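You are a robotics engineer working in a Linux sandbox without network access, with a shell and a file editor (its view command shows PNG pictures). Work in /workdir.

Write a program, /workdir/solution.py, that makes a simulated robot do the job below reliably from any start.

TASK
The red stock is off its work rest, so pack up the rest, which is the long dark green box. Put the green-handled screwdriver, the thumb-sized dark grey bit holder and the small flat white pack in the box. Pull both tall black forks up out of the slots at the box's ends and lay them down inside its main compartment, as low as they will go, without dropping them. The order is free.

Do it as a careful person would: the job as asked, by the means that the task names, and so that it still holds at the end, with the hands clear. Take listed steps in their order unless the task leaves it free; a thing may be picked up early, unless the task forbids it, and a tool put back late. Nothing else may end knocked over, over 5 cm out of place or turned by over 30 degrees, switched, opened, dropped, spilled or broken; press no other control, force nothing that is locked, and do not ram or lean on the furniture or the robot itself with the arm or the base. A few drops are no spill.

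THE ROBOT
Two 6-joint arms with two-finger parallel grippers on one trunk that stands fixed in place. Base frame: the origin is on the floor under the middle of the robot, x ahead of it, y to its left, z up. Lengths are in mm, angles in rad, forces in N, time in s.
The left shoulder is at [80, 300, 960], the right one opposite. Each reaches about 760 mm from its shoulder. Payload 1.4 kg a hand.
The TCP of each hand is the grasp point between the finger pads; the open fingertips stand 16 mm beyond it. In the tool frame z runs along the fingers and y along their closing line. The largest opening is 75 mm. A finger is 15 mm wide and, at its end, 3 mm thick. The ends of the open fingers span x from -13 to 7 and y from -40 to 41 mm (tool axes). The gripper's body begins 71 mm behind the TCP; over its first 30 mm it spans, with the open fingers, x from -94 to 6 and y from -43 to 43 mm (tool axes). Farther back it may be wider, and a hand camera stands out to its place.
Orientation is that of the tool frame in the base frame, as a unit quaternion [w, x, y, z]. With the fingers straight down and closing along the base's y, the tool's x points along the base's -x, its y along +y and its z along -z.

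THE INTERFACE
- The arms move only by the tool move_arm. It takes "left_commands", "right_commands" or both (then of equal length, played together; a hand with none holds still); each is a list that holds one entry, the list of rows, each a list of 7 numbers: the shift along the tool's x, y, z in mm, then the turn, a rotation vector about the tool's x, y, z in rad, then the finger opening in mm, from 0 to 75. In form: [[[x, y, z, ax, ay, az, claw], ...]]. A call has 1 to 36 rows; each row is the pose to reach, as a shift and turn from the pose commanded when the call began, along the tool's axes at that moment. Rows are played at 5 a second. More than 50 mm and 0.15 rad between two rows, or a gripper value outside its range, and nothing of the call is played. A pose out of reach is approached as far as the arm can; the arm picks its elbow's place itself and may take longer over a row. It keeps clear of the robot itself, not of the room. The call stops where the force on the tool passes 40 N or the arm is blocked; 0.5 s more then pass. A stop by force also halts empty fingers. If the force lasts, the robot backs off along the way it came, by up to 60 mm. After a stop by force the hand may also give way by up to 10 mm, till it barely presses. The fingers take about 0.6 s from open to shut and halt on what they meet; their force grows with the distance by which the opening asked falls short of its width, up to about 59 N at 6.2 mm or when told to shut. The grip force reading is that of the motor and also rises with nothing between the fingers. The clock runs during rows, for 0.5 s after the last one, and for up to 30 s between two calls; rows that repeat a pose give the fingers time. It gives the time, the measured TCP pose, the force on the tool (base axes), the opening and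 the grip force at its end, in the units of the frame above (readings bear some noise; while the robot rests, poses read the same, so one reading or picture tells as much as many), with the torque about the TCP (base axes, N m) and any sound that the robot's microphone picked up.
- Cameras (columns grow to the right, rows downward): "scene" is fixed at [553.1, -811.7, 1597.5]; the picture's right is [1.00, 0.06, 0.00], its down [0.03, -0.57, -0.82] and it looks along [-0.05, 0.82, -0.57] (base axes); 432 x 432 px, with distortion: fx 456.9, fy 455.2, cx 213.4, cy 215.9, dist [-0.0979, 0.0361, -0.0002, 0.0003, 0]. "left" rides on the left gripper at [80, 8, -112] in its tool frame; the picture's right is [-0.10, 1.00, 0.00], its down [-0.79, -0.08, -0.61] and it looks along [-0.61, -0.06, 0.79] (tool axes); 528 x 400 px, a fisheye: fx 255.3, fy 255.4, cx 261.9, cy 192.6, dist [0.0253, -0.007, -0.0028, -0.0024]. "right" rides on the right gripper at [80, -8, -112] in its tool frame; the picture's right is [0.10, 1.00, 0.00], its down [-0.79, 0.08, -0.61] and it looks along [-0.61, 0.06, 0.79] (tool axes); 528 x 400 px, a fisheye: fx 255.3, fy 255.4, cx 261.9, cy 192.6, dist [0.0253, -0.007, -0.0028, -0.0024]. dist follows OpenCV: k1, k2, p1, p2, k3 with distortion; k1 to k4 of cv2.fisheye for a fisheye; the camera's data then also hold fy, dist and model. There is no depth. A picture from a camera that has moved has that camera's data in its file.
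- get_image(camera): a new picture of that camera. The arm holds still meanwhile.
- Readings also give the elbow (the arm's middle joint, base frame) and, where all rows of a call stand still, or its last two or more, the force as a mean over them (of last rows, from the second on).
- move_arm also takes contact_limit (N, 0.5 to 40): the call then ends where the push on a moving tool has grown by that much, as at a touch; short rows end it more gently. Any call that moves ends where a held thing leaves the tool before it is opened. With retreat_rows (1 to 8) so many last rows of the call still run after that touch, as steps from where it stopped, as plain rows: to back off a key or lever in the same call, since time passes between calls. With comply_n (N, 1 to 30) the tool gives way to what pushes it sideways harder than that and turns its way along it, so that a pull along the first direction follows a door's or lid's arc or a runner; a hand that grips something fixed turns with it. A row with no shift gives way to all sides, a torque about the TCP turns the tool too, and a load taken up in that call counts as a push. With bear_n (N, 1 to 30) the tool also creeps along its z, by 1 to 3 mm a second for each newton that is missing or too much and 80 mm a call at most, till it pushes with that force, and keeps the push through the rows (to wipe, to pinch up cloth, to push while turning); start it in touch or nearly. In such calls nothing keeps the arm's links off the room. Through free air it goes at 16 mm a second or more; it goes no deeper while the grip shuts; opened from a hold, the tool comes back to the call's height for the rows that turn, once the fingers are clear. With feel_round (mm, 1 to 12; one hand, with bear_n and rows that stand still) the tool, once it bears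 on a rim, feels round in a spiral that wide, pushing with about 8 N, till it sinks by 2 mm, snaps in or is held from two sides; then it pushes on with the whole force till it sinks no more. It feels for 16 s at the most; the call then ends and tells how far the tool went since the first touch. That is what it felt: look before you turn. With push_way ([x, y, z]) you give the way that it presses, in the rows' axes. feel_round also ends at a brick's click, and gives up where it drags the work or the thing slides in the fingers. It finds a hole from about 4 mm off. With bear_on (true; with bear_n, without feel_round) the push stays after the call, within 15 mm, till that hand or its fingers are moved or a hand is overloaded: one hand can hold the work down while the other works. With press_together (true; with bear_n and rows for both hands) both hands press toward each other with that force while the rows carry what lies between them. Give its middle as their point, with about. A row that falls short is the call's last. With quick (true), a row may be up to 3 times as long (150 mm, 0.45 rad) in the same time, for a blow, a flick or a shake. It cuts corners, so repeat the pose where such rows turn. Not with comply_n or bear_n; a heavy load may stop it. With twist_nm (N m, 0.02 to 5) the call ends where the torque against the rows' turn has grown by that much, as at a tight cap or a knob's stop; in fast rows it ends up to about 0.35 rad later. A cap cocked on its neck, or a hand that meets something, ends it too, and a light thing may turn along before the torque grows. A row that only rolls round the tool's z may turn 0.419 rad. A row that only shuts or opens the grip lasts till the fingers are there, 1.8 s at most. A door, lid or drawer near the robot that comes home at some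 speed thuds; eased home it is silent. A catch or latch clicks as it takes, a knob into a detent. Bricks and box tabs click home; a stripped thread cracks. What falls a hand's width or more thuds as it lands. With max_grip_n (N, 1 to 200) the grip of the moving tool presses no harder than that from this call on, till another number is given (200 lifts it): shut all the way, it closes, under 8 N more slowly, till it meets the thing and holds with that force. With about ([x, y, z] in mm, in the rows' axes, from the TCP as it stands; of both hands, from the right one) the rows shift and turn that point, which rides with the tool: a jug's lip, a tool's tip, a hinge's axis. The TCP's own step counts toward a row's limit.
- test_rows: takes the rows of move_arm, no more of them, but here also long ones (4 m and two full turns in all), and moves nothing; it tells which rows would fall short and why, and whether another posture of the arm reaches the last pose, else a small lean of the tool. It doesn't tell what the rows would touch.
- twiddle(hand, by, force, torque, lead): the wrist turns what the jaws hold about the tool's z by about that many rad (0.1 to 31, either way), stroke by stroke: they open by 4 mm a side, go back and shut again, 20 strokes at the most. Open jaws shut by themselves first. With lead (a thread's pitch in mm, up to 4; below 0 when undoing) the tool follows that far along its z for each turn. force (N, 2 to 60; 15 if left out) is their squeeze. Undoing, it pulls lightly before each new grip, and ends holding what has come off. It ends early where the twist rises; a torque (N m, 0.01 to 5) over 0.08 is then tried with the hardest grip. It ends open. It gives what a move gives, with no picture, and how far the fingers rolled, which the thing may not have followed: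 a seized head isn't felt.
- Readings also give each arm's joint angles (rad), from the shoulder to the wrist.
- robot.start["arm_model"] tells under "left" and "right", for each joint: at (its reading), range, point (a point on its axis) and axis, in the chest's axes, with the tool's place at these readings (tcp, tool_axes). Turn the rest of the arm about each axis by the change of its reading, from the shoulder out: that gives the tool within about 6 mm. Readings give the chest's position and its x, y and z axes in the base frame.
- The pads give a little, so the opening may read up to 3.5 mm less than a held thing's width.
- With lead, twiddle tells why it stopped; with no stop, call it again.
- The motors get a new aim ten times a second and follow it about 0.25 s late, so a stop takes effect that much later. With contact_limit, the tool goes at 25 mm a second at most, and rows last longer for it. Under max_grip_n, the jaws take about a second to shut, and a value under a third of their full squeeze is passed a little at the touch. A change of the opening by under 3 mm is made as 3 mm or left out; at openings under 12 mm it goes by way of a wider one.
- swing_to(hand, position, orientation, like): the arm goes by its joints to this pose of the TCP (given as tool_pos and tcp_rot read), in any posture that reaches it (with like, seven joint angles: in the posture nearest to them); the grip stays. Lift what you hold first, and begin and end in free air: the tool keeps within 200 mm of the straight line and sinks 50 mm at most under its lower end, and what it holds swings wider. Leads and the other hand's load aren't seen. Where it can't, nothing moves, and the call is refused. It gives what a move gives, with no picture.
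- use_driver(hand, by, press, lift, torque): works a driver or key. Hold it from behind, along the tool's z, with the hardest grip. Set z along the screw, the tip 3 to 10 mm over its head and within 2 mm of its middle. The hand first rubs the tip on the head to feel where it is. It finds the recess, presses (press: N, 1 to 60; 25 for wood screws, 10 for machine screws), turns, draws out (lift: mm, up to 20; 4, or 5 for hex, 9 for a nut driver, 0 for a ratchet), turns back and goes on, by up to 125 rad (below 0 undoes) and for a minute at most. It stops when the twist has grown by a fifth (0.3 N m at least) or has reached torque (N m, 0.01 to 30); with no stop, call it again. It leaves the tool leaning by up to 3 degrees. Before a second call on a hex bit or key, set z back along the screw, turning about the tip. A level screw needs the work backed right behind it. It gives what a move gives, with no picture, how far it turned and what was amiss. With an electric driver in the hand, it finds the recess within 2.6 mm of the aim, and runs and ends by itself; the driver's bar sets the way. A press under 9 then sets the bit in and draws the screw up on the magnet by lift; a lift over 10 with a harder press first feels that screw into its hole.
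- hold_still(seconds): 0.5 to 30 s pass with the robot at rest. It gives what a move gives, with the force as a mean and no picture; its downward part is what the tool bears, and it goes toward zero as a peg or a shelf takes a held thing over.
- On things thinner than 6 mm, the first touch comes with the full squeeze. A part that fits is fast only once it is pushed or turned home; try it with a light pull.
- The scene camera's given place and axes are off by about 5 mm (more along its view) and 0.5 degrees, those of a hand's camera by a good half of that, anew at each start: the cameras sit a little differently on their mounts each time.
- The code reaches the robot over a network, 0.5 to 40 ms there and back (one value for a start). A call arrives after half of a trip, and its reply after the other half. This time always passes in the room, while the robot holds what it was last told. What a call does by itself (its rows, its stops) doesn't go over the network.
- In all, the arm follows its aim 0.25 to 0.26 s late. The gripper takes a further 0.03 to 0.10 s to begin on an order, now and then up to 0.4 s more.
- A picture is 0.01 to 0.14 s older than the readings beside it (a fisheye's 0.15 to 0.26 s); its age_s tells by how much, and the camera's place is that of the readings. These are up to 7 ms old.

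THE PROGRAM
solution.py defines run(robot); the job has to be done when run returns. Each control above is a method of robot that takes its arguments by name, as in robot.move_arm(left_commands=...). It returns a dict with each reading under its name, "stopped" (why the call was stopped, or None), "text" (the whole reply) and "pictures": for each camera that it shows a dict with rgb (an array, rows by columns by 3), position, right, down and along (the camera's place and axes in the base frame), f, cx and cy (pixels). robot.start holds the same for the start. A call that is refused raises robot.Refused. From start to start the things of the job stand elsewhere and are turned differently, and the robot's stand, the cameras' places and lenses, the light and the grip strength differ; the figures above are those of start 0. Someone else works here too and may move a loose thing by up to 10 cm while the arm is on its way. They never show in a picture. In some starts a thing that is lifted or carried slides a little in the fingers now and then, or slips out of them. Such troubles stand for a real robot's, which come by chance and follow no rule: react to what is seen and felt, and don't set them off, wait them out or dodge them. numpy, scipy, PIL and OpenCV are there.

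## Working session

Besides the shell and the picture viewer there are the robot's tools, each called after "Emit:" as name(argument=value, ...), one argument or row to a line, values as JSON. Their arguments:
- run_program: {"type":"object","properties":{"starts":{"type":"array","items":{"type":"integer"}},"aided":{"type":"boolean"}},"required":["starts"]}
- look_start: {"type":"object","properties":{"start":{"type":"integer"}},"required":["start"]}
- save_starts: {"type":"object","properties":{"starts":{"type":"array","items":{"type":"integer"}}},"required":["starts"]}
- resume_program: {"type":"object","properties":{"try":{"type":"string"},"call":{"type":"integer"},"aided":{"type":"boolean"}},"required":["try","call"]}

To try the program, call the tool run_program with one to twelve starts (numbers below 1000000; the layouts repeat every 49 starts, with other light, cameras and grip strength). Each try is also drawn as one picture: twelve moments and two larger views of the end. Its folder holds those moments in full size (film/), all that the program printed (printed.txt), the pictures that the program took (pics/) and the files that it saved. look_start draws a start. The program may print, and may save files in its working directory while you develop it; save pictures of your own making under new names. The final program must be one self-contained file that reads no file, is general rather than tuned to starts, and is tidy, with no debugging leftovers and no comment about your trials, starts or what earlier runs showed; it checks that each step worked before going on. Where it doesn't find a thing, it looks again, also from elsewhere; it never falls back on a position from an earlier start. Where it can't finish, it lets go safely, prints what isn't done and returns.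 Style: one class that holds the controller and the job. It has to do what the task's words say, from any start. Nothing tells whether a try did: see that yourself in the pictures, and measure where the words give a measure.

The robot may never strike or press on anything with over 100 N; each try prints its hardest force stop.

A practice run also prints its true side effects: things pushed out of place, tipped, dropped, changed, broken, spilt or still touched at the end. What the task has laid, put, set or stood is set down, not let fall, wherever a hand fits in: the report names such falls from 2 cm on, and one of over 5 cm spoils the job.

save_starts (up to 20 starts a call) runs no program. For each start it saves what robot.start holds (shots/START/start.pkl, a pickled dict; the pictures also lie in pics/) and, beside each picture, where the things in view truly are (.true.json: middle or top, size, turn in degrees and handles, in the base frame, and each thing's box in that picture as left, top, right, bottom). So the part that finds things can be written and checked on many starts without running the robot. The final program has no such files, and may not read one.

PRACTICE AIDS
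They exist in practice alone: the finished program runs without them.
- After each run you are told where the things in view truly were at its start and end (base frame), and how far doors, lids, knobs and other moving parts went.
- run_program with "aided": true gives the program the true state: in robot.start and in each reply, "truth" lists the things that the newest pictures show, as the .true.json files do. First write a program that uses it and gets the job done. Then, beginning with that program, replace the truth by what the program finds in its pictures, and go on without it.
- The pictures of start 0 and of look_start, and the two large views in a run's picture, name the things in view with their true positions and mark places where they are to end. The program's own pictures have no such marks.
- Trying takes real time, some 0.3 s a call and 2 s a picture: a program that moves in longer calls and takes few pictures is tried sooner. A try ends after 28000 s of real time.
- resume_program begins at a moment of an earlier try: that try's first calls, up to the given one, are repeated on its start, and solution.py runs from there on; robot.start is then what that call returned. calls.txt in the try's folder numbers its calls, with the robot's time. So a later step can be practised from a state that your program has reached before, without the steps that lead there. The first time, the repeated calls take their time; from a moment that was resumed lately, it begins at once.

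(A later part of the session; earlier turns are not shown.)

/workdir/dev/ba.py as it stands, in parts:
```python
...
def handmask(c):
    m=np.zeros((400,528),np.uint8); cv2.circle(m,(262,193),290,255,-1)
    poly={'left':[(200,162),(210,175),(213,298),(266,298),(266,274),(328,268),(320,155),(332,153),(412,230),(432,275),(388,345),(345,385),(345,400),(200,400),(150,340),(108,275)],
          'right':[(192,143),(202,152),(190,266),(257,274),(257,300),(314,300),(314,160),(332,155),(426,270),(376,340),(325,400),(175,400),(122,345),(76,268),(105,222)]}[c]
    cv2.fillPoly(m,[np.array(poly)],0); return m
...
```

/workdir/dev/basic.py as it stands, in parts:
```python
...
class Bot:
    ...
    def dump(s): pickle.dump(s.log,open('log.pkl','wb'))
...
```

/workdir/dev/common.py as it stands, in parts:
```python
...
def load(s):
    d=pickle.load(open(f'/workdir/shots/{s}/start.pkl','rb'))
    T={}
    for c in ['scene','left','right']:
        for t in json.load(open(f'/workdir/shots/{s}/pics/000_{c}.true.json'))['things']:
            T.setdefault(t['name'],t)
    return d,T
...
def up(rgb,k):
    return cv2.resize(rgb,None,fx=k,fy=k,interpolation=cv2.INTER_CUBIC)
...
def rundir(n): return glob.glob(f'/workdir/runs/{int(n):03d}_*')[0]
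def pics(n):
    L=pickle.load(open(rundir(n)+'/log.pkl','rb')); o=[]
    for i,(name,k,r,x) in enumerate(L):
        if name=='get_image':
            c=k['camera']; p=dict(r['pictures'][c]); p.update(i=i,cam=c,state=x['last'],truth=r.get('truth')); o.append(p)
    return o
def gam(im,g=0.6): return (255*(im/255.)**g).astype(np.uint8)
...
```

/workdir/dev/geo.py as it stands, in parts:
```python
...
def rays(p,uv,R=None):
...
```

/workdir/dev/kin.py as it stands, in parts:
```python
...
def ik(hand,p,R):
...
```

View /workdir/view/a.png

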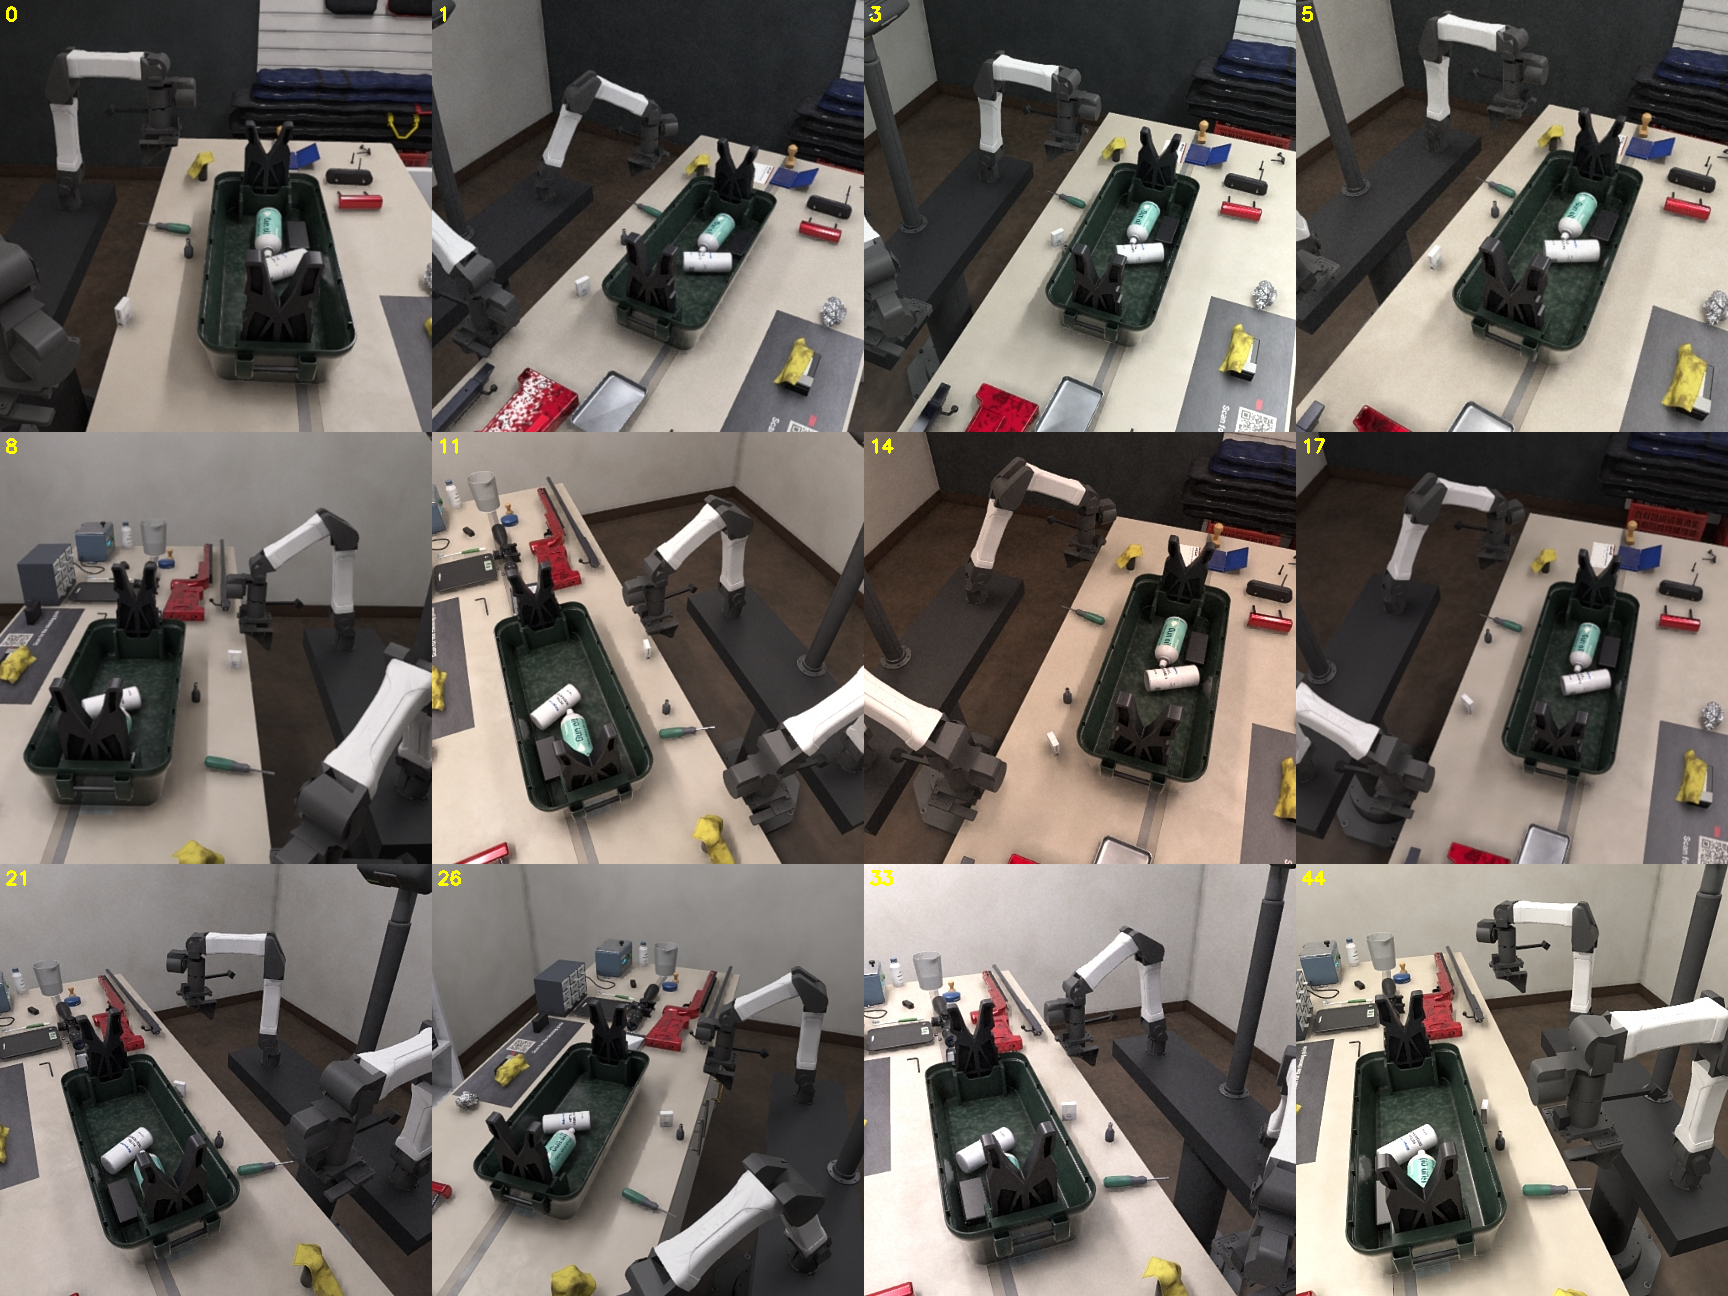

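```bash
cd /workdir/dev; cat > lag.py <<'E'
from common import *
from kin import *
import sys
np.set_printoptions(precision=1,suppress=True,linewidth=200)
for n in sys.argv[1:]:
  L=pickle.load(open(rundir(n)+'/log.pkl','rb')); prev={}
  for i,(name,k,r,x) in enumerate(L):
    if name=='move_arm':
        h='left' if 'left_commands' in k else 'right'
        qc=ik(h,*x['cmd'][h]); q=np.array(r[h+'_joint angles'])[[0,1,3,4,5,6]]
        if qc is None: continue
        d=qc-prev.get(h,qc); prev[h]=qc
        print(i,h[0],'dq',np.degrees(d),'err',np.round(np.degrees(q-qc),2).tolist(),'F',r[h+'_wrist_force'],r[h+'_moment'])
E
python3 lag.py 8 6 | cut -c1-190; cat ../runs/008*/calls.txt | head -12; python3 - <<'E'
import pickle,glob
L=pickle.load(open(glob.glob('/workdir/runs/008*')[0]+'/log.pkl','rb'))
print(L[3][2]['text']); print(L[3][2].keys())
E
```

```text
1 l dq [0. 0. 0. 0. 0. 0.] err [0.16, 0.78, 0.43, -0.34, 0.13, 0.33] F [0.7, -0.7, -2.2] [0.08, -0.03, 0.07]
2 l dq [ 45.4 -34.4  13.6  -8.5  -0.4  45.1] err [0.11, 0.33, -0.19, 0.27, 0.01, 0.0] F [3.3, 0.3, 4.3] [0.0, 0.05, -0.07]
3 l dq [ 10.8  29.6 -18.9 -25.7   0.    0. ] err [-0.07, -0.45, 0.34, 0.62, 0.13, 0.29] F [-5.7, 1.4, -2.1] [-0.02, 0.11, -0.01]
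7 l dq [ -0.    2.8 -11.1   8.2   0.   -0. ] err [-0.07, -0.46, 0.4, -0.46, 0.01, 0.29] F [-3.5, 1.0, -4.5] [-0.05, -0.06, 0.02]
9 l dq [ 0.  -2.8 11.1 -8.2  0.   0. ] err [-0.07, 1.15, -0.86, 0.73, 0.13, 0.29] F [4.9, -0.9, 2.5] [-0.04, 0.05, 0.03]
11 l dq [ 0.  -1.5  9.  -7.4  0.   0. ] err [-0.07, 0.98, -0.73, 0.66, 0.13, 0.29] F [5.6, -0.1, 1.9] [-0.02, 0.1, 0.0]
13 l dq [ 0.   1.5 -9.   7.4  0.   0. ] err [-0.07, -0.57, 0.45, -0.59, 0.01, 0.17] F [-2.7, 1.3, -2.4] [-0.01, -0.06, 0.03]
15 l dq [-4.4 -1.1  1.4 -0.2 -3.1 -3.1] err [0.11, 0.53, -0.78, -0.18, 0.46, 0.16] F [3.8, -0.1, 2.9] [-0.03, -0.03, 0.04]
17 l dq [ 4.4  1.1 -1.4  0.2  3.1  3.1] err [-0.07, -0.45, 0.17, -0.19, -0.27, -0.4] F [-4.2, 0.7, -3.1] [-0.03, -0.04, -0.09]
19 l dq [ 4.2  1.7 -2.3  0.7  3.   3. ] err [-0.07, -0.39, 0.24, -0.34, -0.29, -0.42] F [-5.1, 1.1, -4.2] [-0.04, -0.04, -0.04]
21 l dq [-4.2 -1.7  2.3 -0.7 -3.  -3. ] err [0.16, 1.04, -0.58, 0.39, 0.53, 0.29] F [3.7, -0.8, 2.2] [-0.02, -0.02, 0.04]
23 l dq [-0.5  5.1 -6.9  1.8 -0.4 -0.4] err [0.17, -0.53, -0.03, -0.37, 0.5, 0.26] F [-2.6, -0.2, -2.2] [-0.01, -0.04, 0.07]
25 l dq [ 0.5 -5.1  6.9 -1.8  0.4  0.4] err [-0.07, 1.15, -0.58, 0.73, 0.13, -0.11] F [6.1, -0.5, 2.6] [0.01, 0.04, 0.0]
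27 l dq [ 0.9 -7.   8.8 -1.8  0.6  0.6] err [-0.22, 0.95, -0.65, 0.66, -0.22, -0.46] F [4.8, -0.3, 2.8] [-0.01, 0.07, -0.05]
29 l dq [-0.9  7.  -8.8  1.8 -0.6 -0.6] err [0.28, -0.34, 0.22, -0.42, 0.3, 0.17] F [-3.9, -0.3, -3.0] [-0.05, -0.04, 0.03]
31 l dq [  2.5  -0.7   1.5  -0.8   1.8 -21.1] err [-0.18, 0.39, -0.48, 0.28, -0.28, 0.11] F [3.3, -0.8, 2.5] [-0.03, 0.03, 0.0]
33 l dq [-2.5  0.7 -1.5  0.8 -1.8 21.1] err [0.16, -0.16, 0.22, 0.1, 0.13, -0.4] F [-1.5, -0.6, -0.6] [0.06, -0.02, 0.01]
35 l dq [-2.5 -0.7  1.5 -0.8 -1.8 21.1] err [0.39, 0.51, -0.48, 0.28, 0.59, -0.34] F [1.6, 0.0, 0.9] [0.02, 0.01, 0.03]
37 l dq [  2.5   0.7  -1.5   0.8   1.8 -21.1] err [-0.24, -0.16, 0.05, 0.1, -0.27, 0.17] F [-4.5, 0.3, -3.4] [-0.06, -0.01, 0.0]
39 l dq [ -7.1   2.2  -2.1   1.7 -22.1  -5.4] err [0.11, -0.52, 0.31, -0.41, 0.28, 0.39] F [-5.5, -0.6, -2.5] [0.0, -0.06, 0.08]
41 l dq [ 7.1 -2.2  2.1 -1.7 22.1  5.4] err [-0.07, 0.75, -0.18, 0.21, -0.1, -0.29] F [4.9, -0.1, 2.6] [0.01, 0.02, -0.09]
43 l dq [ 7.1  2.2 -2.1  1.7 22.1  5.4] err [-0.19, -0.58, 0.71, -0.81, -0.49, -0.45] F [-4.1, 2.0, -3.2] [-0.04, -0.06, -0.04]
45 l dq [ -7.1  -2.2   2.1  -1.7 -22.1  -5.4] err [0.05, 0.64, -0.06, -0.01, 0.18, 0.29] F [4.2, -1.4, 3.3] [0.02, 0.05, 0.03]
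47 l dq [  0.   10.6 -19.6  17.6   0.    0. ] err [0.05, -0.31, 0.05, -0.05, 0.18, 0.11] F [-7.1, 0.8, -5.1] [0.01, -0.02, 0.01]
49 l dq [  0.  -10.6  19.6 -17.6   0.    0. ] err [0.05, 0.75, -0.58, 0.39, 0.18, 0.11] F [3.9, -0.5, 3.2] [0.04, 0.08, 0.03]
51 l dq [  0.   -7.8  15.1 -15.8   0.   -0. ] err [0.05, 0.92, -1.05, 1.04, 0.18, 0.17] F [4.5, -0.4, 3.1] [0.01, 0.08, 0.0]
53 l dq [  0.    7.8 -15.1  15.8   0.    0. ] err [0.05, -0.45, 0.45, -0.3, 0.18, 0.11] F [-4.4, 0.7, -3.4] [0.01, -0.1, 0.0]
55 l dq [-10.8 -29.6  18.9  25.7   0.   -0. ] err [0.17, 0.33, -0.54, -0.54, 0.01, -0.11] F [2.9, -0.7, 3.8] [0.02, -0.04, -0.02]
57 r dq [0. 0. 0. 0. 0. 0.] err [0.14, 0.4, 0.68, -0.42, 0.07, 0.08] F [0.7, -0.2, -1.1] [-0.02, -0.01, -0.01]
58 r dq [ -0.3 -12.1 -12.8  -4.5  -0.3   0.2] err [0.17, 0.27, 0.38, 0.49, 0.13, 0.0] F [2.0, 2.6, 3.3] [-0.02, 0.09, -0.08]
59 r dq [ 26.1  41.9 -36.5 -20.4   0.    0. ] err [-0.18, -0.4, 0.0, 0.39, 0.13, 0.11] F [-8.6, -4.6, -5.9] [0.03, -0.04, -0.08]
63 r dq [ -0.    5.6 -16.8  11.1   0.   -0. ] err [-0.18, -0.13, -0.4, 0.24, 0.13, 0.11] F [-4.9, -2.4, -6.0] [0.02, -0.06, -0.03]
65 r dq [  0.   -5.6  16.8 -11.1   0.    0. ] err [-0.06, 0.92, -0.57, 0.79, 0.13, 0.11] F [6.7, 3.3, 3.9] [-0.03, 0.05, 0.01]
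67 r dq [ 0.  -2.7 11.1 -8.5  0.   0. ] err [-0.06, 1.0, -0.55, 0.68, 0.13, 0.11] F [6.4, 2.8, 2.7] [-0.03, 0.02, -0.03]
69 r dq [  0.    2.7 -11.1   8.5   0.    0. ] err [-0.06, -0.86, 0.18, -0.24, 0.13, 0.11] F [-5.4, -3.2, -3.1] [0.02, -0.05, 0.0]
71 r dq [ 3.4  4.8 -7.7  2.9  2.4  2.4] err [-0.11, -0.41, -0.2, -0.08, -0.41, -0.42] F [-5.6, -3.7, -3.8] [0.05, -0.05, 0.06]
73 r dq [-3.4 -4.8  7.7 -2.9 -2.4 -2.4] err [0.22, 1.2, -0.68, 0.79, 0.41, 0.17] F [4.9, 3.1, 3.2] [-0.06, 0.02, -0.06]
75 r dq [-3.6 -3.7  5.6 -1.8 -2.6 -2.6] err [0.25, 1.13, -0.89, 0.9, 0.35, 0.17] F [4.9, 3.1, 2.0] [-0.03, 0.08, -0.09]
77 r dq [ 3.6  3.7 -5.6  1.8  2.6  2.6] err [0.11, -0.8, 0.52, -0.65, -0.1, -0.29] F [-5.9, -4.7, -3.2] [0.04, -0.01, 0.07]
79 r dq [ -1.1   6.4 -10.3   3.9  -0.8  -0.8] err [0.41, -0.75, 1.04, -0.81, 0.39, 0.21] F [-6.9, -2.3, -5.5] [-0.01, -0.08, -0.05]
81 r dq [ 1.1 -6.4 10.3 -3.9  0.8  0.8] err [-0.06, 0.92, -0.17, 0.5, 0.01, -0.17] F [6.6, 2.2, 3.3] [-0.05, 0.07, 0.05]
83 r dq [ 1.8 -7.7 11.4 -3.6  1.3  1.3] err [-0.02, 0.72, -0.48, 0.59, -0.09, -0.33] F [5.1, 1.5, 3.1] [-0.03, 0.05, 0.07]
85 r dq [ -1.8   7.7 -11.4   3.6  -1.3  -1.3] err [0.22, -0.69, 0.58, -0.65, 0.53, 0.17] F [-5.1, -3.1, -4.6] [0.03, -0.08, 0.0]
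87 r dq [-2.3 -0.9  2.  -1.1 -1.6 21.3] err [0.36, 0.25, -0.03, -0.03, 0.41, -0.41] F [2.2, 1.5, 1.0] [-0.07, 0.01, 0.01]
89 r dq [  2.3   0.9  -2.    1.1   1.6 -21.3] err [0.05, -0.29, 0.18, -0.02, 0.01, 0.4] F [1.0, -0.1, 1.4] [-0.02, 0.05, 0.0]
91 r dq [  2.3  -0.9   2.   -1.1   1.6 -21.3] err [-0.03, 0.77, -0.43, 0.43, -0.21, 0.41] F [5.1, 3.0, 3.0] [0.0, 0.05, 0.0]
93 r dq [-2.3  0.9 -2.   1.1 -1.6 21.3] err [0.34, -0.29, 0.18, -0.24, 0.53, -0.17] F [2.6, 0.9, 2.3] [-0.05, 0.05, 0.01]
95 r dq [ 6.3  2.6 -3.2  2.2 21.6  4.8] err [-0.05, -1.18, 1.58, -1.1, -0.4, -0.24] F [-5.3, -3.7, -3.9] [0.02, 0.04, 0.05]
97 r dq [ -6.3  -2.6   3.2  -2.2 -21.6  -4.8] err [0.22, 0.63, 0.52, -0.13, 0.3, 0.29] F [-0.2, 0.5, -1.7] [0.0, 0.02, -0.06]
99 r dq [ -6.3   2.6  -3.2   2.2 -21.6  -4.8] err [0.26, -1.01, 0.78, -0.69, 0.54, 0.24] F [-1.9, -0.2, -0.4] [0.0, -0.02, -0.03]
101 r dq [ 6.3 -2.6  3.2 -2.2 21.6  4.8] err [-0.06, 0.52, 0.29, 0.1, -0.22, -0.29] F [6.3, 2.3, 4.2] [-0.07, 0.1, 0.05]
103 r dq [  0.   -9.7  19.5 -18.4   0.    0. ] err [0.05, 0.79, -0.45, 0.57, -0.1, -0.17] F [4.2, 2.3, 2.9] [0.01, 0.06, 0.01]
105 r dq [  0.    9.7 -19.5  18.4   0.    0. ] err [-0.06, -0.57, 0.29, -0.3, -0.22, -0.11] F [-5.2, -2.9, -4.1] [0.03, -0.04, 0.02]
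107 r dq [-26.1 -41.9  36.5  20.4   0.   -0. ] err [0.29, 0.27, -0.13, -0.42, 0.01, -0.4] F [1.9, 1.1, 3.3] [-0.02, -0.03, 0.01]
1 r dq [0. 0. 0. 0. 0. 0.] err [-0.13, 0.4, 0.11, 0.18, -0.1, -0.29] F [1.8, -1.4, 0.7] [-0.02, 0.07, 0.03]
4 r dq [ 28.4  32.2 -31.1   4.    0.    0. ] err [-0.07, -0.54, 0.53, -0.52, 0.01, 0.4] F [-0.2, -0.3, -0.6] [0.01, 0.0, -0.01]
6 r dq [ -3.2  12.5 -19.2  -0.3   0.    0. ] err [0.08, -0.63, 1.04, -0.93, 0.01, 0.0] F [-7.7, -3.1, -6.6] [0.05, -0.11, -0.02]
8 r dq [ -8.   -1.5  10.2 -11.6  -3.4  85.2] err [0.08, 0.34, 0.08, 0.32, -0.05, -0.37] F [-2.9, 0.3, -2.7] [-0.06, -0.03, -0.02]
11 r dq [  6.6  14.8 -24.3   9.9  24.5   6.5] err [-0.26, 0.29, 1.65, -0.34, -0.17, -0.19] F [4.4, 1.3, 2.3] [-0.01, 0.03, 0.03]
13 r dq [-10.4  -8.   16.5  -9.1 -24.2   3.8] err [0.06, 0.45, -1.08, 0.41, 0.23, -0.39] F [7.2, 1.5, 4.7] [-0.05, 0.09, 0.03]
15 r dq [  16.7    8.3  -14.6    4.3    6.4 -181.2] err [-0.42, -0.01, -0.86, 0.37, -0.35, 0.29] F [-8.2, -4.4, -5.6] [0.07, -0.07, -0.03]
18 r dq [ -2.8  -4.2   6.6  -1.9 -24.4  -5.9] err [0.19, 2.1, -2.77, 1.77, 0.54, 0.38] F [8.4, 2.9, 4.3] [0.05, 0.09, -0.04]
20 r dq [10.8 -1.4  6.8 -8.8 24.5 -4.3] err [-0.22, 1.14, -0.76, 0.68, -0.17, 0.32] F [-0.7, -1.8, -1.1] [0.07, 0.04, 0.0]
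22 r dq [-10.8 -24.1  10.8  13.2  -3.4  95.9] err [0.05, 0.47, 0.03, -0.48, -0.1, -0.52] F [2.9, 0.8, 2.8] [-0.04, -0.06, 0.03]
25 r dq [-21.  -18.4  27.6 -19.2   0.   -0. ] err [0.17, 0.13, 0.08, 0.48, 0.01, -0.4] F [2.6, 0.8, 2.7] [0.0, 0.06, 0.02]
27 r dq [-23.7  -5.8  17.4  -7.5 -36.9 -97.5] err [0.18, 0.6, -0.58, 0.79, 0.31, 0.28] F [2.6, -0.3, 2.7] [0.02, 0.09, -0.05]
29 r dq [17.3 -4.2 -6.8 26.9 36.9 97.5] err [-0.36, 0.34, 0.63, -0.45, -0.62, -0.4] F [0.0, -0.4, -1.3] [-0.03, -0.05, 0.06]
32 l dq [0. 0. 0. 0. 0. 0.] err [0.0, 0.16, -0.19, 0.49, 0.41, -0.11] F [1.4, 0.7, 2.6] [0.0, 0.04, -0.01]
34 l dq [ 22.1  33.9 -29.1   3.2   0.    0. ] err [-0.18, -0.56, 0.88, -0.76, -0.22, -0.11] F [-4.7, 2.3, -4.1] [-0.04, -0.04, 0.0]
36 l dq [  4.5  14.3 -25.1  -3.2   0.   -0. ] err [-0.04, 0.02, -0.7, 0.55, 0.01, -0.11] F [-4.8, 3.2, -3.8] [-0.06, -0.02, 0.01]
39 l dq [-8.7  7.5 -4.4 -1.9 -3.1 85.5] err [0.01, -0.23, -0.42, 0.43, 0.22, -0.49] F [-5.8, 1.1, -3.3] [0.06, -0.03, -0.01]
41 l dq [ 6.7 -0.9  3.  -3.6 24.3 16.2] err [-0.24, -0.0, 0.97, -0.35, -0.61, -0.52] F [-1.1, 1.5, -2.6] [-0.03, 0.02, -0.02]
43 l dq [   6.5    2.5   -3.4   -1.6  -17.8 -187.6] err [-0.17, -0.64, 1.41, -0.83, 0.27, 0.26] F [-1.7, 1.0, -2.2] [-0.01, -0.02, 0.05]
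46 l dq [ -2.9  -1.3   4.8  -8.2 -24.6  -5.6] err [0.17, 0.34, -1.06, 0.98, 0.26, 0.15] F [-4.7, 2.0, -2.8] [0.04, -0.02, 0.06]
48 l dq [ -1.  -20.8   6.4  17.9  21.3  91.4] err [0.24, 0.21, 0.59, -1.12, -0.39, -0.17] F [4.5, -2.2, 3.9] [0.0, 0.0, 0.0]
50 l dq [-14.6 -22.8  34.9 -22.1   0.    0. ] err [0.32, 0.42, -0.49, 0.76, 0.18, -0.11] F [2.6, -0.8, 4.4] [0.03, 0.03, 0.05]
53 l dq [-26.7 -10.2  21.3  -6.8 -37.2 -97.8] err [0.27, 0.35, -0.17, 0.19, 0.59, 0.23] F [2.0, 0.5, 1.8] [0.02, 0.03, 0.06]
55 l dq [14.1 -2.2 -8.5 26.3 37.2 97.8] err [-0.17, 0.33, 0.27, -0.14, -0.5, -0.29] F [0.2, 1.8, -2.5] [-0.05, 0.01, -0.09]
57 l dq [ 10.2  17.6  -5.8   2.5 -59.2 -99.5] err [-0.14, -0.63, 0.55, -0.37, 0.52, 0.72] F [-3.0, -0.7, -1.7] [0.02, 0.01, 0.04]
60 r dq [ 16.5  17.2  -5.5   2.6 -59.2 -99.5] err [-0.14, 0.0, 0.1, -0.08, 0.35, 0.2] F [-4.9, 0.7, -5.2] [-0.07, -0.04, 0.0]
64 r dq [ -2.   10.5 -10.9   1.6  -1.2  66.5] err [0.27, -0.51, 0.5, -0.55, 0.22, 0.0] F [-1.5, 0.7, 0.8] [-0.08, -0.04, 0.03]
68 r dq [-4.7  2.   9.1 -0.8  0.  80.3] err [0.07, -0.31, -0.03, -0.1, 0.09, -0.35] F [0.4, 0.5, 1.0] [-0.07, -0.05, 0.02]
72 r dq [ 32.3  -2.6 -20.4  -2.7  60.4 -47.3] err [-0.41, 0.89, 0.02, 0.35, -0.27, 0.4] F [2.2, 0.1, -0.1] [0.0, 0.06, -0.02]
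76 r dq [ -8.1 -10.5  17.9  -7.2  -4.   83. ] err [0.02, 0.68, -0.35, 0.23, 0.02, -0.39] F [2.8, 1.1, 2.7] [-0.06, 0.0, 0.01]
80 r dq [  16.1    0.    -0.     0.     8.  -166. ] err [-0.04, 0.68, -0.58, 0.23, 0.01, 0.51] F [2.8, 1.1, 1.9] [0.05, 0.05, 0.01]
1 1.8 s move_arm
2 4.7 s move_arm
3 6.8 s move_arm
4 6.9 s get_image
5 8.4 s hold_still
6 8.4 s get_image
7 9.8 s move_arm
8 9.8 s get_image
9 11.1 s move_arm
10 11.2 s get_image
11 12.5 s move_arm
12 12.5 s get_image
time: 6.8
left_tool_pos: [526.3, 211.2, 1079.8]
left_tcp_rot: [0.377, 0.084, 0.922, -0.036]
left_wrist_force: [-5.7, 1.4, -2.1]
left_moment: [-0.02, 0.11, -0.01]
left_grip_width: 75.0
left_grip_force: 0.0
left_joint angles: [0.188, 0.288, 0.0, 1.246, 0.831, 1.573, 0.005]
left_elbow: [153.1, 282.0, 1213.0]
right_tool_pos: [308.2, -300.0, 884.8]
right_tcp_rot: [0.005, -0.004, 1.0, -0.003]
right_wrist_force: [0.4, 0.5, 0.5]
right_moment: [0.0, 0.01, -0.02]
right_grip_width: 75.0
right_grip_force: 0.1
right_joint angles: [0.005, 0.138, 0.0, 2.063, 0.929, 1.578, -0.003]
right_elbow: [116.0, -300.0, 1221.0]
left joints allow a turn about the tool's z of: [2.094, -2.094]
chest position: [-0.1, 0.0, 960.1]
chest axes: [[1.0, 0.0, 0.0], [0.0, 1.0, 0.0], [0.0, 0.0, 1.0]]
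dict_keys(['stopped', 'text', 'time', 'left_tool_pos', 'left_tcp_rot', 'left_wrist_force', 'left_moment', 'left_grip_width', 'left_grip_force', 'left_joint angles', 'left_elbow', 'right_tool_pos', 'right_tcp_rot', 'right_wrist_force', 'right_moment', 'right_grip_width', 'right_grip_force', 'right_joint angles', 'right_elbow', "left joints allow a turn about the tool's z of", 'chest position', 'chest axes', 'truth', 'pictures'])
```

```bash
mkdir -p /workdir/src; cd /workdir/src; cat > base.py <<'E'
import itertools

import cv2
import numpy as np
from scipy import ndimage
from scipy.spatial.transform import Rotation

SIDE = {'left': 1, 'right': -1}
JOINTS = [0, 1, 3, 4, 5, 6]
RANGE = np.array([[-2.583, 3.019], [-1.536, 2.059], [0.035, 3.054],
                  [-1.536, 1.536], [0.035, 3.107], [-2.059, 2.059]])
UPPER, FORE, BEND = 264.0, np.hypot(245, 60), np.arctan2(60, 245)
DEG = np.pi / 180
BENCH = 900.0


def shift(x=0.0, y=0.0, z=0.0):
    """Translations as 4 x 4 matrices; like all helpers here it takes arrays too."""
    p = np.stack(np.broadcast_arrays(x, y, z), -1)
    T = np.tile(np.eye(4), p.shape[:-1] + (1, 1))
    T[..., :3, 3] = p
    return T


def turn(axis, angle):
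    i, j = {'x': (1, 2), 'y': (2, 0), 'z': (0, 1)}[axis]
    T = np.tile(np.eye(4), np.shape(angle) + (1, 1))
    T[..., i, i] = T[..., j, j] = np.cos(angle)
    T[..., j, i], T[..., i, j] = np.sin(angle), -np.sin(angle)
    return T


def from_twist(v):
    """A pose from a shift and a rotation vector."""
    v = np.asarray(v, float)
    T = shift(v[..., 0], v[..., 1], v[..., 2])
    T[..., :3, :3] = Rotation.from_rotvec(v[..., 3:].reshape(-1, 3)).as_matrix().reshape(T[..., :3, :3].shape)
    return T


def to_twist(T):
    spin = Rotation.from_matrix(T[..., :3, :3].reshape(-1, 3, 3)).as_rotvec()
    return np.concatenate([T[..., :3, 3], spin.reshape(T[..., :3, 3].shape)], -1)


def apply(T, points):
    return np.asarray(points) @ np.swapaxes(T[..., :3, :3], -1, -2) + T[..., None, :3, 3]


def unit(v):
    return v / np.maximum(np.linalg.norm(v, axis=-1, keepdims=True), 1e-9)


inv = np.linalg.inv
DOWN = turn('y', np.pi)


def links(side, q):
    """Frames of upper arm, forearm, wrist and tool for the six joint angles."""
    q = np.moveaxis(np.asarray(q, float), -1, 0)
    upper = shift(60, 300 * side, 960) @ turn('z', -side * q[0]) @ shift(20) @ turn('y', q[1])
    fore = upper @ shift(z=UPPER) @ turn('y', q[2] - np.pi / 2)
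    wrist = fore @ shift(245, 0, 60) @ turn('y', q[3] - np.pi / 2)
    tool = wrist @ shift(z=-74) @ turn('x', side * (q[4] - np.pi / 2)) @ turn('z', side * q[5])
    return upper, fore, wrist, tool @ DOWN @ shift(44, 0, 166.3)


def fk(side, q):
    return links(side, q)[-1]


def ik(side, T):
    """Joint angles for tool poses, NaN where the arm is too short."""
    W = shift(-60, -300 * side, -960) @ T @ shift(-44, 0, -166.3) @ DOWN
    yaw = np.arctan2(W[..., 1, 3], W[..., 0, 3])
    W = turn('z', -yaw) @ W
    swing = np.arcsin(np.clip(-W[..., 1, 2], -1, 1))
    pitch = np.arctan2(W[..., 0, 2], W[..., 2, 2])
    roll = np.arctan2(W[..., 1, 0], W[..., 1, 1])
    r, z = W[..., 0, 3] - 20 + 74 * np.sin(pitch), W[..., 2, 3] + 74 * np.cos(pitch)
    c = (r * r + z * z - UPPER ** 2 - FORE ** 2) / (2 * UPPER * FORE)
    elbow = np.arccos(np.where(abs(c) <= 1, c, np.nan))
    lean = np.arctan2(r, z) - np.arctan2(FORE * np.sin(elbow), UPPER + FORE * np.cos(elbow))
    nod = (pitch - lean - elbow - BEND + 2 * np.pi) % (2 * np.pi) - np.pi
    return np.stack([-side * yaw, lean, elbow + BEND, nod, np.pi / 2 + side * swing, side * roll], -1)


def project(picture, points):
    """Pixels of points given in the camera's frame."""
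    k = picture['dist']
    x, y, z = np.moveaxis(points, -1, 0)
    if picture['model'] == 'fisheye':
        r = np.maximum(np.hypot(x, y), 1e-9)
        a = np.arctan2(r, z)
        gain = a * np.polyval([k[3], k[2], k[1], k[0], 1], a * a) / r
    else:
        z = np.maximum(z, 1e-3)
        gain = np.polyval([k[1], k[0], 1], np.minimum((x * x + y * y) / z ** 2, 2)) / z
    return np.stack([picture['f'] * gain * x + picture['cx'], picture['fy'] * gain * y + picture['cy']], -1)


def unproject(picture, pixels):
    """Unit rays of pixels in the camera's frame."""
    k = picture['dist']
    xy = (np.asarray(pixels, float) - [picture['cx'], picture['cy']]) / [picture['f'], picture['fy']]
    d = a = np.maximum(np.linalg.norm(xy, axis=-1, keepdims=True), 1e-9)
    fisheye = picture['model'] == 'fisheye'
    for _ in range(8):
        a = d / np.polyval([k[3], k[2], k[1], k[0], 1] if fisheye else [k[1], k[0], 1], a * a)
    a = a if fisheye else np.arctan(a)
    return np.concatenate([xy / d * np.sin(a), np.cos(a)], -1)
E
cd ../dev; cat > t1.py <<'E'
import sys; sys.path.insert(0,'../src')
import kin, geo, common
from base import *
rng=np.random.default_rng(0)
q=rng.uniform([-1,-.3,.5,-1,.4,-2],[1,.8,1.8,1.4,2.7,2],(5,6))
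for h,s in SIDE.items():
    T=fk(s,q); print(abs(T[0,:3,3]-kin.fk(h,q[0])[0]).max(),abs(T[0,:3,:3]-kin.fk(h,q[0])[1]).max(),abs(ik(s,T)-q).max())
d,_=common.load(0)
for c in ('scene','left'):
    p=d['pictures'][c]; uv=rng.uniform(0,400,(50,2)); v=unproject(p,uv); print(abs(v-geo.rays(p,uv,np.eye(3))).max(),abs(project(p,v)-uv).max())
print(np.array([common.load(s)[0]['pictures']['scene']['dist'] for s in range(3,16)]))
print(d['arm_model']['left']['range'],d['arm_model']['right']['range'])
print({k:v for k,v in d['pictures']['left'].items() if k!='rgb'})
E
python3 t1.py
```

```text
1.4210854715202004e-14 1.1102230246251565e-16 2.4424906541753444e-15
1.4210854715202004e-14 1.1102230246251565e-16 2.4424906541753444e-15
0.0001999890644644453 1.3699619216822612e-10
2.220446049250313e-16 1.3026379974689917e-10
[[-0.0979  0.0361 -0.0002  0.0003  0.    ]
 [-0.0979  0.0361 -0.0002  0.0003  0.    ]
 [-0.0979  0.0361 -0.0002  0.0003  0.    ]
 [-0.0979  0.0361 -0.0002  0.0003  0.    ]
 [-0.0979  0.0361 -0.0002  0.0003  0.    ]
 [-0.0979  0.0361 -0.0002  0.0003  0.    ]
 [-0.0979  0.0361 -0.0002  0.0003  0.    ]
 [-0.0979  0.0361 -0.0002  0.0003  0.    ]
 [-0.0979  0.0361 -0.0002  0.0003  0.    ]
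 [-0.0979  0.0361 -0.0002  0.0003  0.    ]
 [-0.0979  0.0361 -0.0002  0.0003  0.    ]
 [-0.0979  0.0361 -0.0002  0.0003  0.    ]
 [-0.0979  0.0361 -0.0002  0.0003  0.    ]]
[[-2.58309, 3.01942], [-1.53589, 2.05949], [0.0, 0.0], [0.03491, 3.05433], [-1.53589, 1.53589], [0.03491, 3.10669], [-2.05949, 2.05949]] [[-2.58309, 3.01942], [-1.53589, 2.05949], [0.0, 0.0], [0.03491, 3.05433], [-1.53589, 1.53589], [0.03491, 3.10669], [-2.05949, 2.05949]]
{'position': array([ 227.2,  310.6, 1144.5]), 'right': array([0.1001, 0.9949, 0.0068]), 'down': array([ 0.7863, -0.0833,  0.6122]), 'along': array([ 0.6096, -0.056 , -0.7906]), 'f': 255.3, 'cx': 261.9, 'cy': 192.6, 'fy': 255.4, 'dist': array([ 0.0253, -0.007 , -0.0028, -0.0024]), 'model': 'fisheye', 'age_s': 0.23}
```

```bash
cd /workdir/dev; cat > cal.py <<'E'
import sys,time; sys.path.insert(0,'../src')
from common import *
from base import *
from ba import handmask
np.set_printoptions(precision=1,suppress=True,linewidth=200)
def given(p):
    T=np.eye(4); T[:3]=np.c_[p['right'],p['down'],p['along'],p['position']]; T[:3,:3]=Rotation.from_matrix(T[:3,:3]).as_matrix(); return T
def view(p):
    v=dict(p); h=p['cam']
    if h=='scene': return v
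    v['q']=np.array(p['state'][h+'_joint angles'])[JOINTS]; v['side']=SIDE[h]
    v['mount']=inv(fk(SIDE[h],v['q']))@given(p)
    g=up(cv2.cvtColor(gam(p['rgb'],0.7),cv2.COLOR_RGB2GRAY),2)
    k,d=cv2.SIFT_create(2000,contrastThreshold=0.015).detectAndCompute(g,cv2.resize(handmask(h),None,fx=2,fy=2))
    v['desc']=np.sqrt(d/d.sum(1,keepdims=True)); v['rays']=unproject(p,np.array([x.pt for x in k])/2-0.375)
    return v
def match(a,b,Ta,Tb,gate=0.2):
    S=a['desc']@b['desc'].T; i=np.arange(len(S)); j=S.argmax(1); best=S[i,j]; mutual=S.argmax(0)[j]==i
    S[i,j]=0; ok=mutual&(1-best<0.64*(1-S.max(1))); u,v=a['rays'][i[ok]],b['rays'][j[ok]]
    ok=abs(epi(Ta,Tb,u,v))<gate; u,v=u[ok],v[ok]
    if len(u)<15: return u[:0],v[:0]
    E,inl=cv2.findEssentialMat(u[:,:2]/u[:,2:],v[:,:2]/v[:,2:],np.eye(3),cv2.RANSAC,0.999,0.005)
    if E is None or inl.sum()<14: return u[:0],v[:0]
    k=np.flatnonzero(inl); k=k[np.linspace(0,len(k)-1,min(len(k),80)).astype(int)]
    return u[k],v[k]
def epi(Ta,Tb,u,v):
    b=Ta[...,:3,3]-Tb[...,:3,3]; u=(Ta[...,:3,:3]@u[...,None])[...,0]; v=(Tb[...,:3,:3]@v[...,None])[...,0]
    m,n=np.cross(b,u),np.cross(b,v)
    return (m*v).sum(-1)/np.sqrt((m*m+n*n).sum(-1)+1)
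def solve(res,x,sig,scales):
    x=x.copy()
    for sc in scales:
        r=res(x); J=np.stack([(res(x+e*1e-3)-r)*1e3 for e in np.diag(sig)],1)
        w=1/(sc*sc+r*r)
        H=J.T@(J*w[:,None])+np.eye(len(x))
        x-=sig*np.linalg.solve(H,J.T@(w*r)+x/sig)
    return x,res(x),np.linalg.inv(H)*sig*sig[:,None]
ARM=np.r_[np.array([1.5,1.5,1.5,3,3,4])*DEG,2.5,2.5,2.5,.005,.005,.005]
PLAY=np.array([.15,.1,.1,.15,.15,.15])*DEG
def cams(V,x):
    arm=x[:24].reshape(2,12)[[int(v['side']<0) for v in V]]; play=x[24:24+6*len(V)].reshape(-1,6)
    return fk(np.array([v['side'] for v in V]),np.array([v['q'] for v in V])+arm[:,:6]+play)@np.array([v['mount'] for v in V])@from_twist(arm[:,6:])
def pairs(V):
    x=np.zeros(24+6*len(V)); T=cams(V,x); M=[]
    for i,j in itertools.combinations(range(len(V)),2):
        u,v=match(V[i],V[j],T[i],T[j]); M.append(np.c_[np.full(len(u),i),np.full(len(u),j),u,v])
    return np.concatenate(M)
def calib(V,M=None):
    M=pairs(V) if M is None else M; i,j=M[:,0].astype(int),M[:,1].astype(int)
    def res(x): T=cams(V,x); return epi(T[i],T[j],M[:,2:5],M[:,5:])*255
    sig=np.r_[ARM,ARM,np.tile(PLAY,len(V))]
    x,r,C=solve(res,np.zeros(len(sig)),sig,[16,8,4,2,1,.7,.7,.7])
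    return x,r,C,M
def show(x):
    for w in x[:24].reshape(2,12): print('  off',w[:6]/DEG,'mount',w[6:9],w[9:]/DEG)
if __name__=='__main__':
    t=time.time(); V=[view(p) for p in pics(6) if p['cam']!='scene' and p['i']<60]; print(time.time()-t)
    M=pairs(V); print(time.time()-t,len(M))
    N=np.zeros((len(V),)*2,int); np.add.at(N,(M[:,0].astype(int),M[:,1].astype(int)),1); print(N+N.T); print([v['i'] for v in V])
    x,r,C,M=calib(V,M); print(time.time()-t,np.median(abs(r)),(abs(r)<1).mean()); show(x); show(np.sqrt(np.diag(C))); print(x[24:].reshape(-1,6)/DEG)
    pickle.dump((V,M,x),open('cal6.pkl','wb'))
    print({(s,c):0 for s in [] for c in []})
    for s in range(3,12):
        d,_=load(s)
        for h in SIDE:
            p=d['pictures'][h]; print(s,h,to_twist(inv(fk(SIDE[h],np.array(d[h+'_joint angles'])[JOINTS]))@given(p))*[1,1,1,57.3,57.3,57.3],p['f'],p['cx'],p['cy'],p['dist'].tolist())
E
python3 cal.py
```

```text
7.00257682800293
31.3519446849823 9858
[[ 0 38 37  0 18 16 26 21 14 42 80 33 80  0 55 40 44 50  0  0 49 52 16 25  0]
 [38  0 80 36 38 23 33 30 19 80 65 33 44 30 19  0 14 22  0  0  0 41 14 29  0]
 [37 80  0 56 41 25 43 35 21 80 80 46 31 44  0 22 27 73  0  0 20 36 18 37  0]
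 [ 0 36 56  0 80 80 72  0 19 59 33 80  0 20 15 36 80 80 57  0 40 45 56 22  0]
 [18 38 41 80  0 80  0  0  0 49 23 75 24 21  0 44 80 34 73 19 44 41 53 21 17]
 [16 23 25 80 80  0 41  0  0 36 30 72 26  0  0 42 80 67 80  0 50 32 42 14  0]
 [26 33 43 72  0 41  0 80 80 57 64 54 23 24 20  0 50 80  0  0 21 41  0 31  0]
 [21 30 35  0  0  0 80  0 80 30 43 24 16 22  0  0  0 15  0 18  0 19  0 16  0]
 [14 19 21 19  0  0 80 80  0 19 36 15  0 20 16  0  0 18 18  0  0 20  0 19  0]
 [42 80 80 59 49 36 57 30 19  0 80 60 31 38 19 28 58 80  0  0 46 44 17 44  0]
 [80 65 80 33 23 30 64 43 36 80  0 50 80 30 22 23 36 67  0  0 22 79 24 40  0]
 [33 33 46 80 75 72 54 24 15 60 50  0 43 18 18 41 80 80  0  0 50 40 49 17  0]
 [80 44 31  0 24 26 23 16  0 31 80 43  0 17 43 43 53 57  0  0 48 53 21 19  0]
 [ 0 30 44 20 21  0 24 22 20 38 30 18 17  0 37 31 26 45  0  0 42 80 33 80 15]
 [55 19  0 15  0  0 20  0 16 19 22 18 43 37  0 80 36 57  0  0 80 80 27 45 21]
 [40  0 22 36 44 42  0  0  0 28 23 41 43 31 80  0 72 46 42  0 80 80 55 31 36]
 [44 14 27 80 80 80 50  0  0 58 36 80 53 26 36 72  0 80 75 15 80 67 79 36  0]
 [50 22 73 80 34 67 80 15 18 80 67 80 57 45 57 46 80  0 27 18 80 78 48 49  0]
 [ 0  0  0 57 73 80  0  0 18  0  0  0  0  0  0 42 75 27  0 80 37 24 40  0  0]
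 [ 0  0  0  0 19  0  0 18  0  0  0  0  0  0  0  0 15 18 80  0  0  0  0  0 26]
 [49  0 20 40 44 50 21  0  0 46 22 50 48 42 80 80 80 80 37  0  0 80 52 39 17]
 [52 41 36 45 41 32 41 19 20 44 79 40 53 80 80 80 67 78 24  0 80  0 73 80 25]
 [16 14 18 56 53 42  0  0  0 17 24 49 21 33 27 55 79 48 40  0 52 73  0 35 41]
 [25 29 37 22 21 14 31 16 19 44 40 17 19 80 45 31 36 49  0  0 39 80 35  0 18]
 [ 0  0  0  0 17  0  0  0  0  0  0  0  0 15 21 36  0  0  0 26 17 25 41 18  0]]
[2, 5, 7, 9, 12, 14, 16, 19, 21, 23, 26, 28, 30, 33, 35, 37, 40, 42, 44, 47, 49, 51, 54, 56, 58]
35.697612285614014 0.1785704244680841 0.8959220937309799
  off [ 0.4  0.1 -1.3  3.  -1.6  2.4] mount [-0.3 -2.  -7.3] [0.1 0.1 0.1]
  off [-1.   1.4 -2.4  6.8  0.6  1.8] mount [2.4 1.9 3.3] [-0.5 -0.1 -0.1]
  off [0.1 0.2 0.3 0.3 0.1 0.3] mount [0.7 0.5 0.6] [0.1 0.2 0.2]
  off [0.1 0.2 0.3 0.3 0.1 0.3] mount [0.6 0.6 0.7] [0.1 0.2 0.2]
[[-0.2  0.  -0.  -0.4  0.1 -0. ]
 [-0.2 -0.1 -0.1  0.   0.  -0.1]
 [ 0.1 -0.1 -0.1  0.  -0.  -0.1]
 [ 0.1  0.1 -0.  -0.1 -0.  -0.1]
 [ 0.1  0.7  0.8  1.6 -0.2  0.3]
 [ 0.2 -0.6 -0.6 -1.1  0.  -0. ]
 [-0.1 -0.2  0.   0.3 -0.1  0.2]
 [ 0.2  0.1  0.1  0.2  0.2  0.1]
 [-0.4  0.1 -0.  -0.1 -0.1 -0.1]
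 [ 0.1 -0.  -0.1 -0.  -0.1 -0.1]
 [ 0.1 -0.1  0.  -0.1 -0.1  0. ]
 [ 0.1  0.   0.   0.1  0.2 -0.2]
 [-0.1  0.  -0.  -0.4  0.1  0. ]
 [-0.2  0.   0.  -0.2 -0.2 -0. ]
 [-0.1 -0.1 -0.   0.  -0.  -0. ]
 [-0.  -0.   0.   0.   0.1  0. ]
 [ 0.2 -0.1 -0.   0.1  0.1 -0.1]
 [ 0.1  0.   0.   0.1 -0.   0. ]
 [-0.1  0.   0.   0.1  0.  -0. ]
 [ 0.1  0.1  0.  -0.   0.1  0. ]
 [ 0.2  0.   0.  -0.1  0.1 -0. ]
 [ 0.1 -0.1 -0.1  0.1 -0.  -0. ]
 [-0.1  0.   0.  -0.  -0.   0. ]
 [-0.1 -0.  -0.1 -0.1 -0.2  0.2]
 [-0.1 -0.  -0.  -0.1  0.2 -0.1]]
{}
3 left [  78.9    8.8 -111.4  -28.6  -31.4   91.8] 255.3 261.9 192.6 [0.0253, -0.007, -0.0028, -0.0024]
3 right [  80.    -8.1 -111.6  -30.7  -27.7   81.2] 255.3 261.9 192.6 [0.0253, -0.007, -0.0028, -0.0024]
4 left [  78.2    7.3 -111.6  -28.5  -31.4   91.8] 255.3 261.9 192.6 [0.0253, -0.007, -0.0028, -0.0024]
4 right [  80.3   -8.1 -111.8  -30.6  -27.8   81.1] 255.3 261.9 192.6 [0.0253, -0.007, -0.0028, -0.0024]
5 left [  79.1    9.1 -111.5  -28.4  -31.4   91.9] 255.3 261.9 192.6 [0.0253, -0.007, -0.0028, -0.0024]
5 right [  80.    -8.  -111.8  -30.5  -27.6   81. ] 255.3 261.9 192.6 [0.0253, -0.007, -0.0028, -0.0024]
6 left [  80.5    9.3 -112.   -28.4  -31.4   91.7] 255.3 261.9 192.6 [0.0253, -0.007, -0.0028, -0.0024]
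6 right [  79.9   -8.1 -111.5  -30.6  -27.7   81.1] 255.3 261.9 192.6 [0.0253, -0.007, -0.0028, -0.0024]
7 left [  80.     9.5 -111.4  -28.5  -31.4   91.8] 255.3 261.9 192.6 [0.0253, -0.007, -0.0028, -0.0024]
7 right [  79.4   -8.  -111.4  -30.6  -27.7   81.1] 255.3 261.9 192.6 [0.0253, -0.007, -0.0028, -0.0024]
8 left [  80.     6.5 -111.4  -28.4  -31.3   91.8] 255.3 261.9 192.6 [0.0253, -0.007, -0.0028, -0.0024]
8 right [  80.3   -7.7 -111.9  -30.7  -27.7   81.1] 255.3 261.9 192.6 [0.0253, -0.007, -0.0028, -0.0024]
9 left [  80.5    6.3 -111.2  -28.3  -31.3   91.7] 255.3 261.9 192.6 [0.0253, -0.007, -0.0028, -0.0024]
9 right [  80.1   -8.  -111.6  -30.6  -27.8   81. ] 255.3 261.9 192.6 [0.0253, -0.007, -0.0028, -0.0024]
10 left [  79.1    9.2 -111.7  -28.5  -31.4   91.8] 255.3 261.9 192.6 [0.0253, -0.007, -0.0028, -0.0024]
10 right [  79.8   -8.5 -111.8  -30.6  -27.8   81. ] 255.3 261.9 192.6 [0.0253, -0.007, -0.0028, -0.0024]
11 left [  81.4    7.2 -111.7  -28.4  -31.4   91.9] 255.3 261.9 192.6 [0.0253, -0.007, -0.0028, -0.0024]
11 right [  79.9   -7.5 -111.8  -30.5  -27.7   81.1] 255.3 261.9 192.6 [0.0253, -0.007, -0.0028, -0.0024]
```

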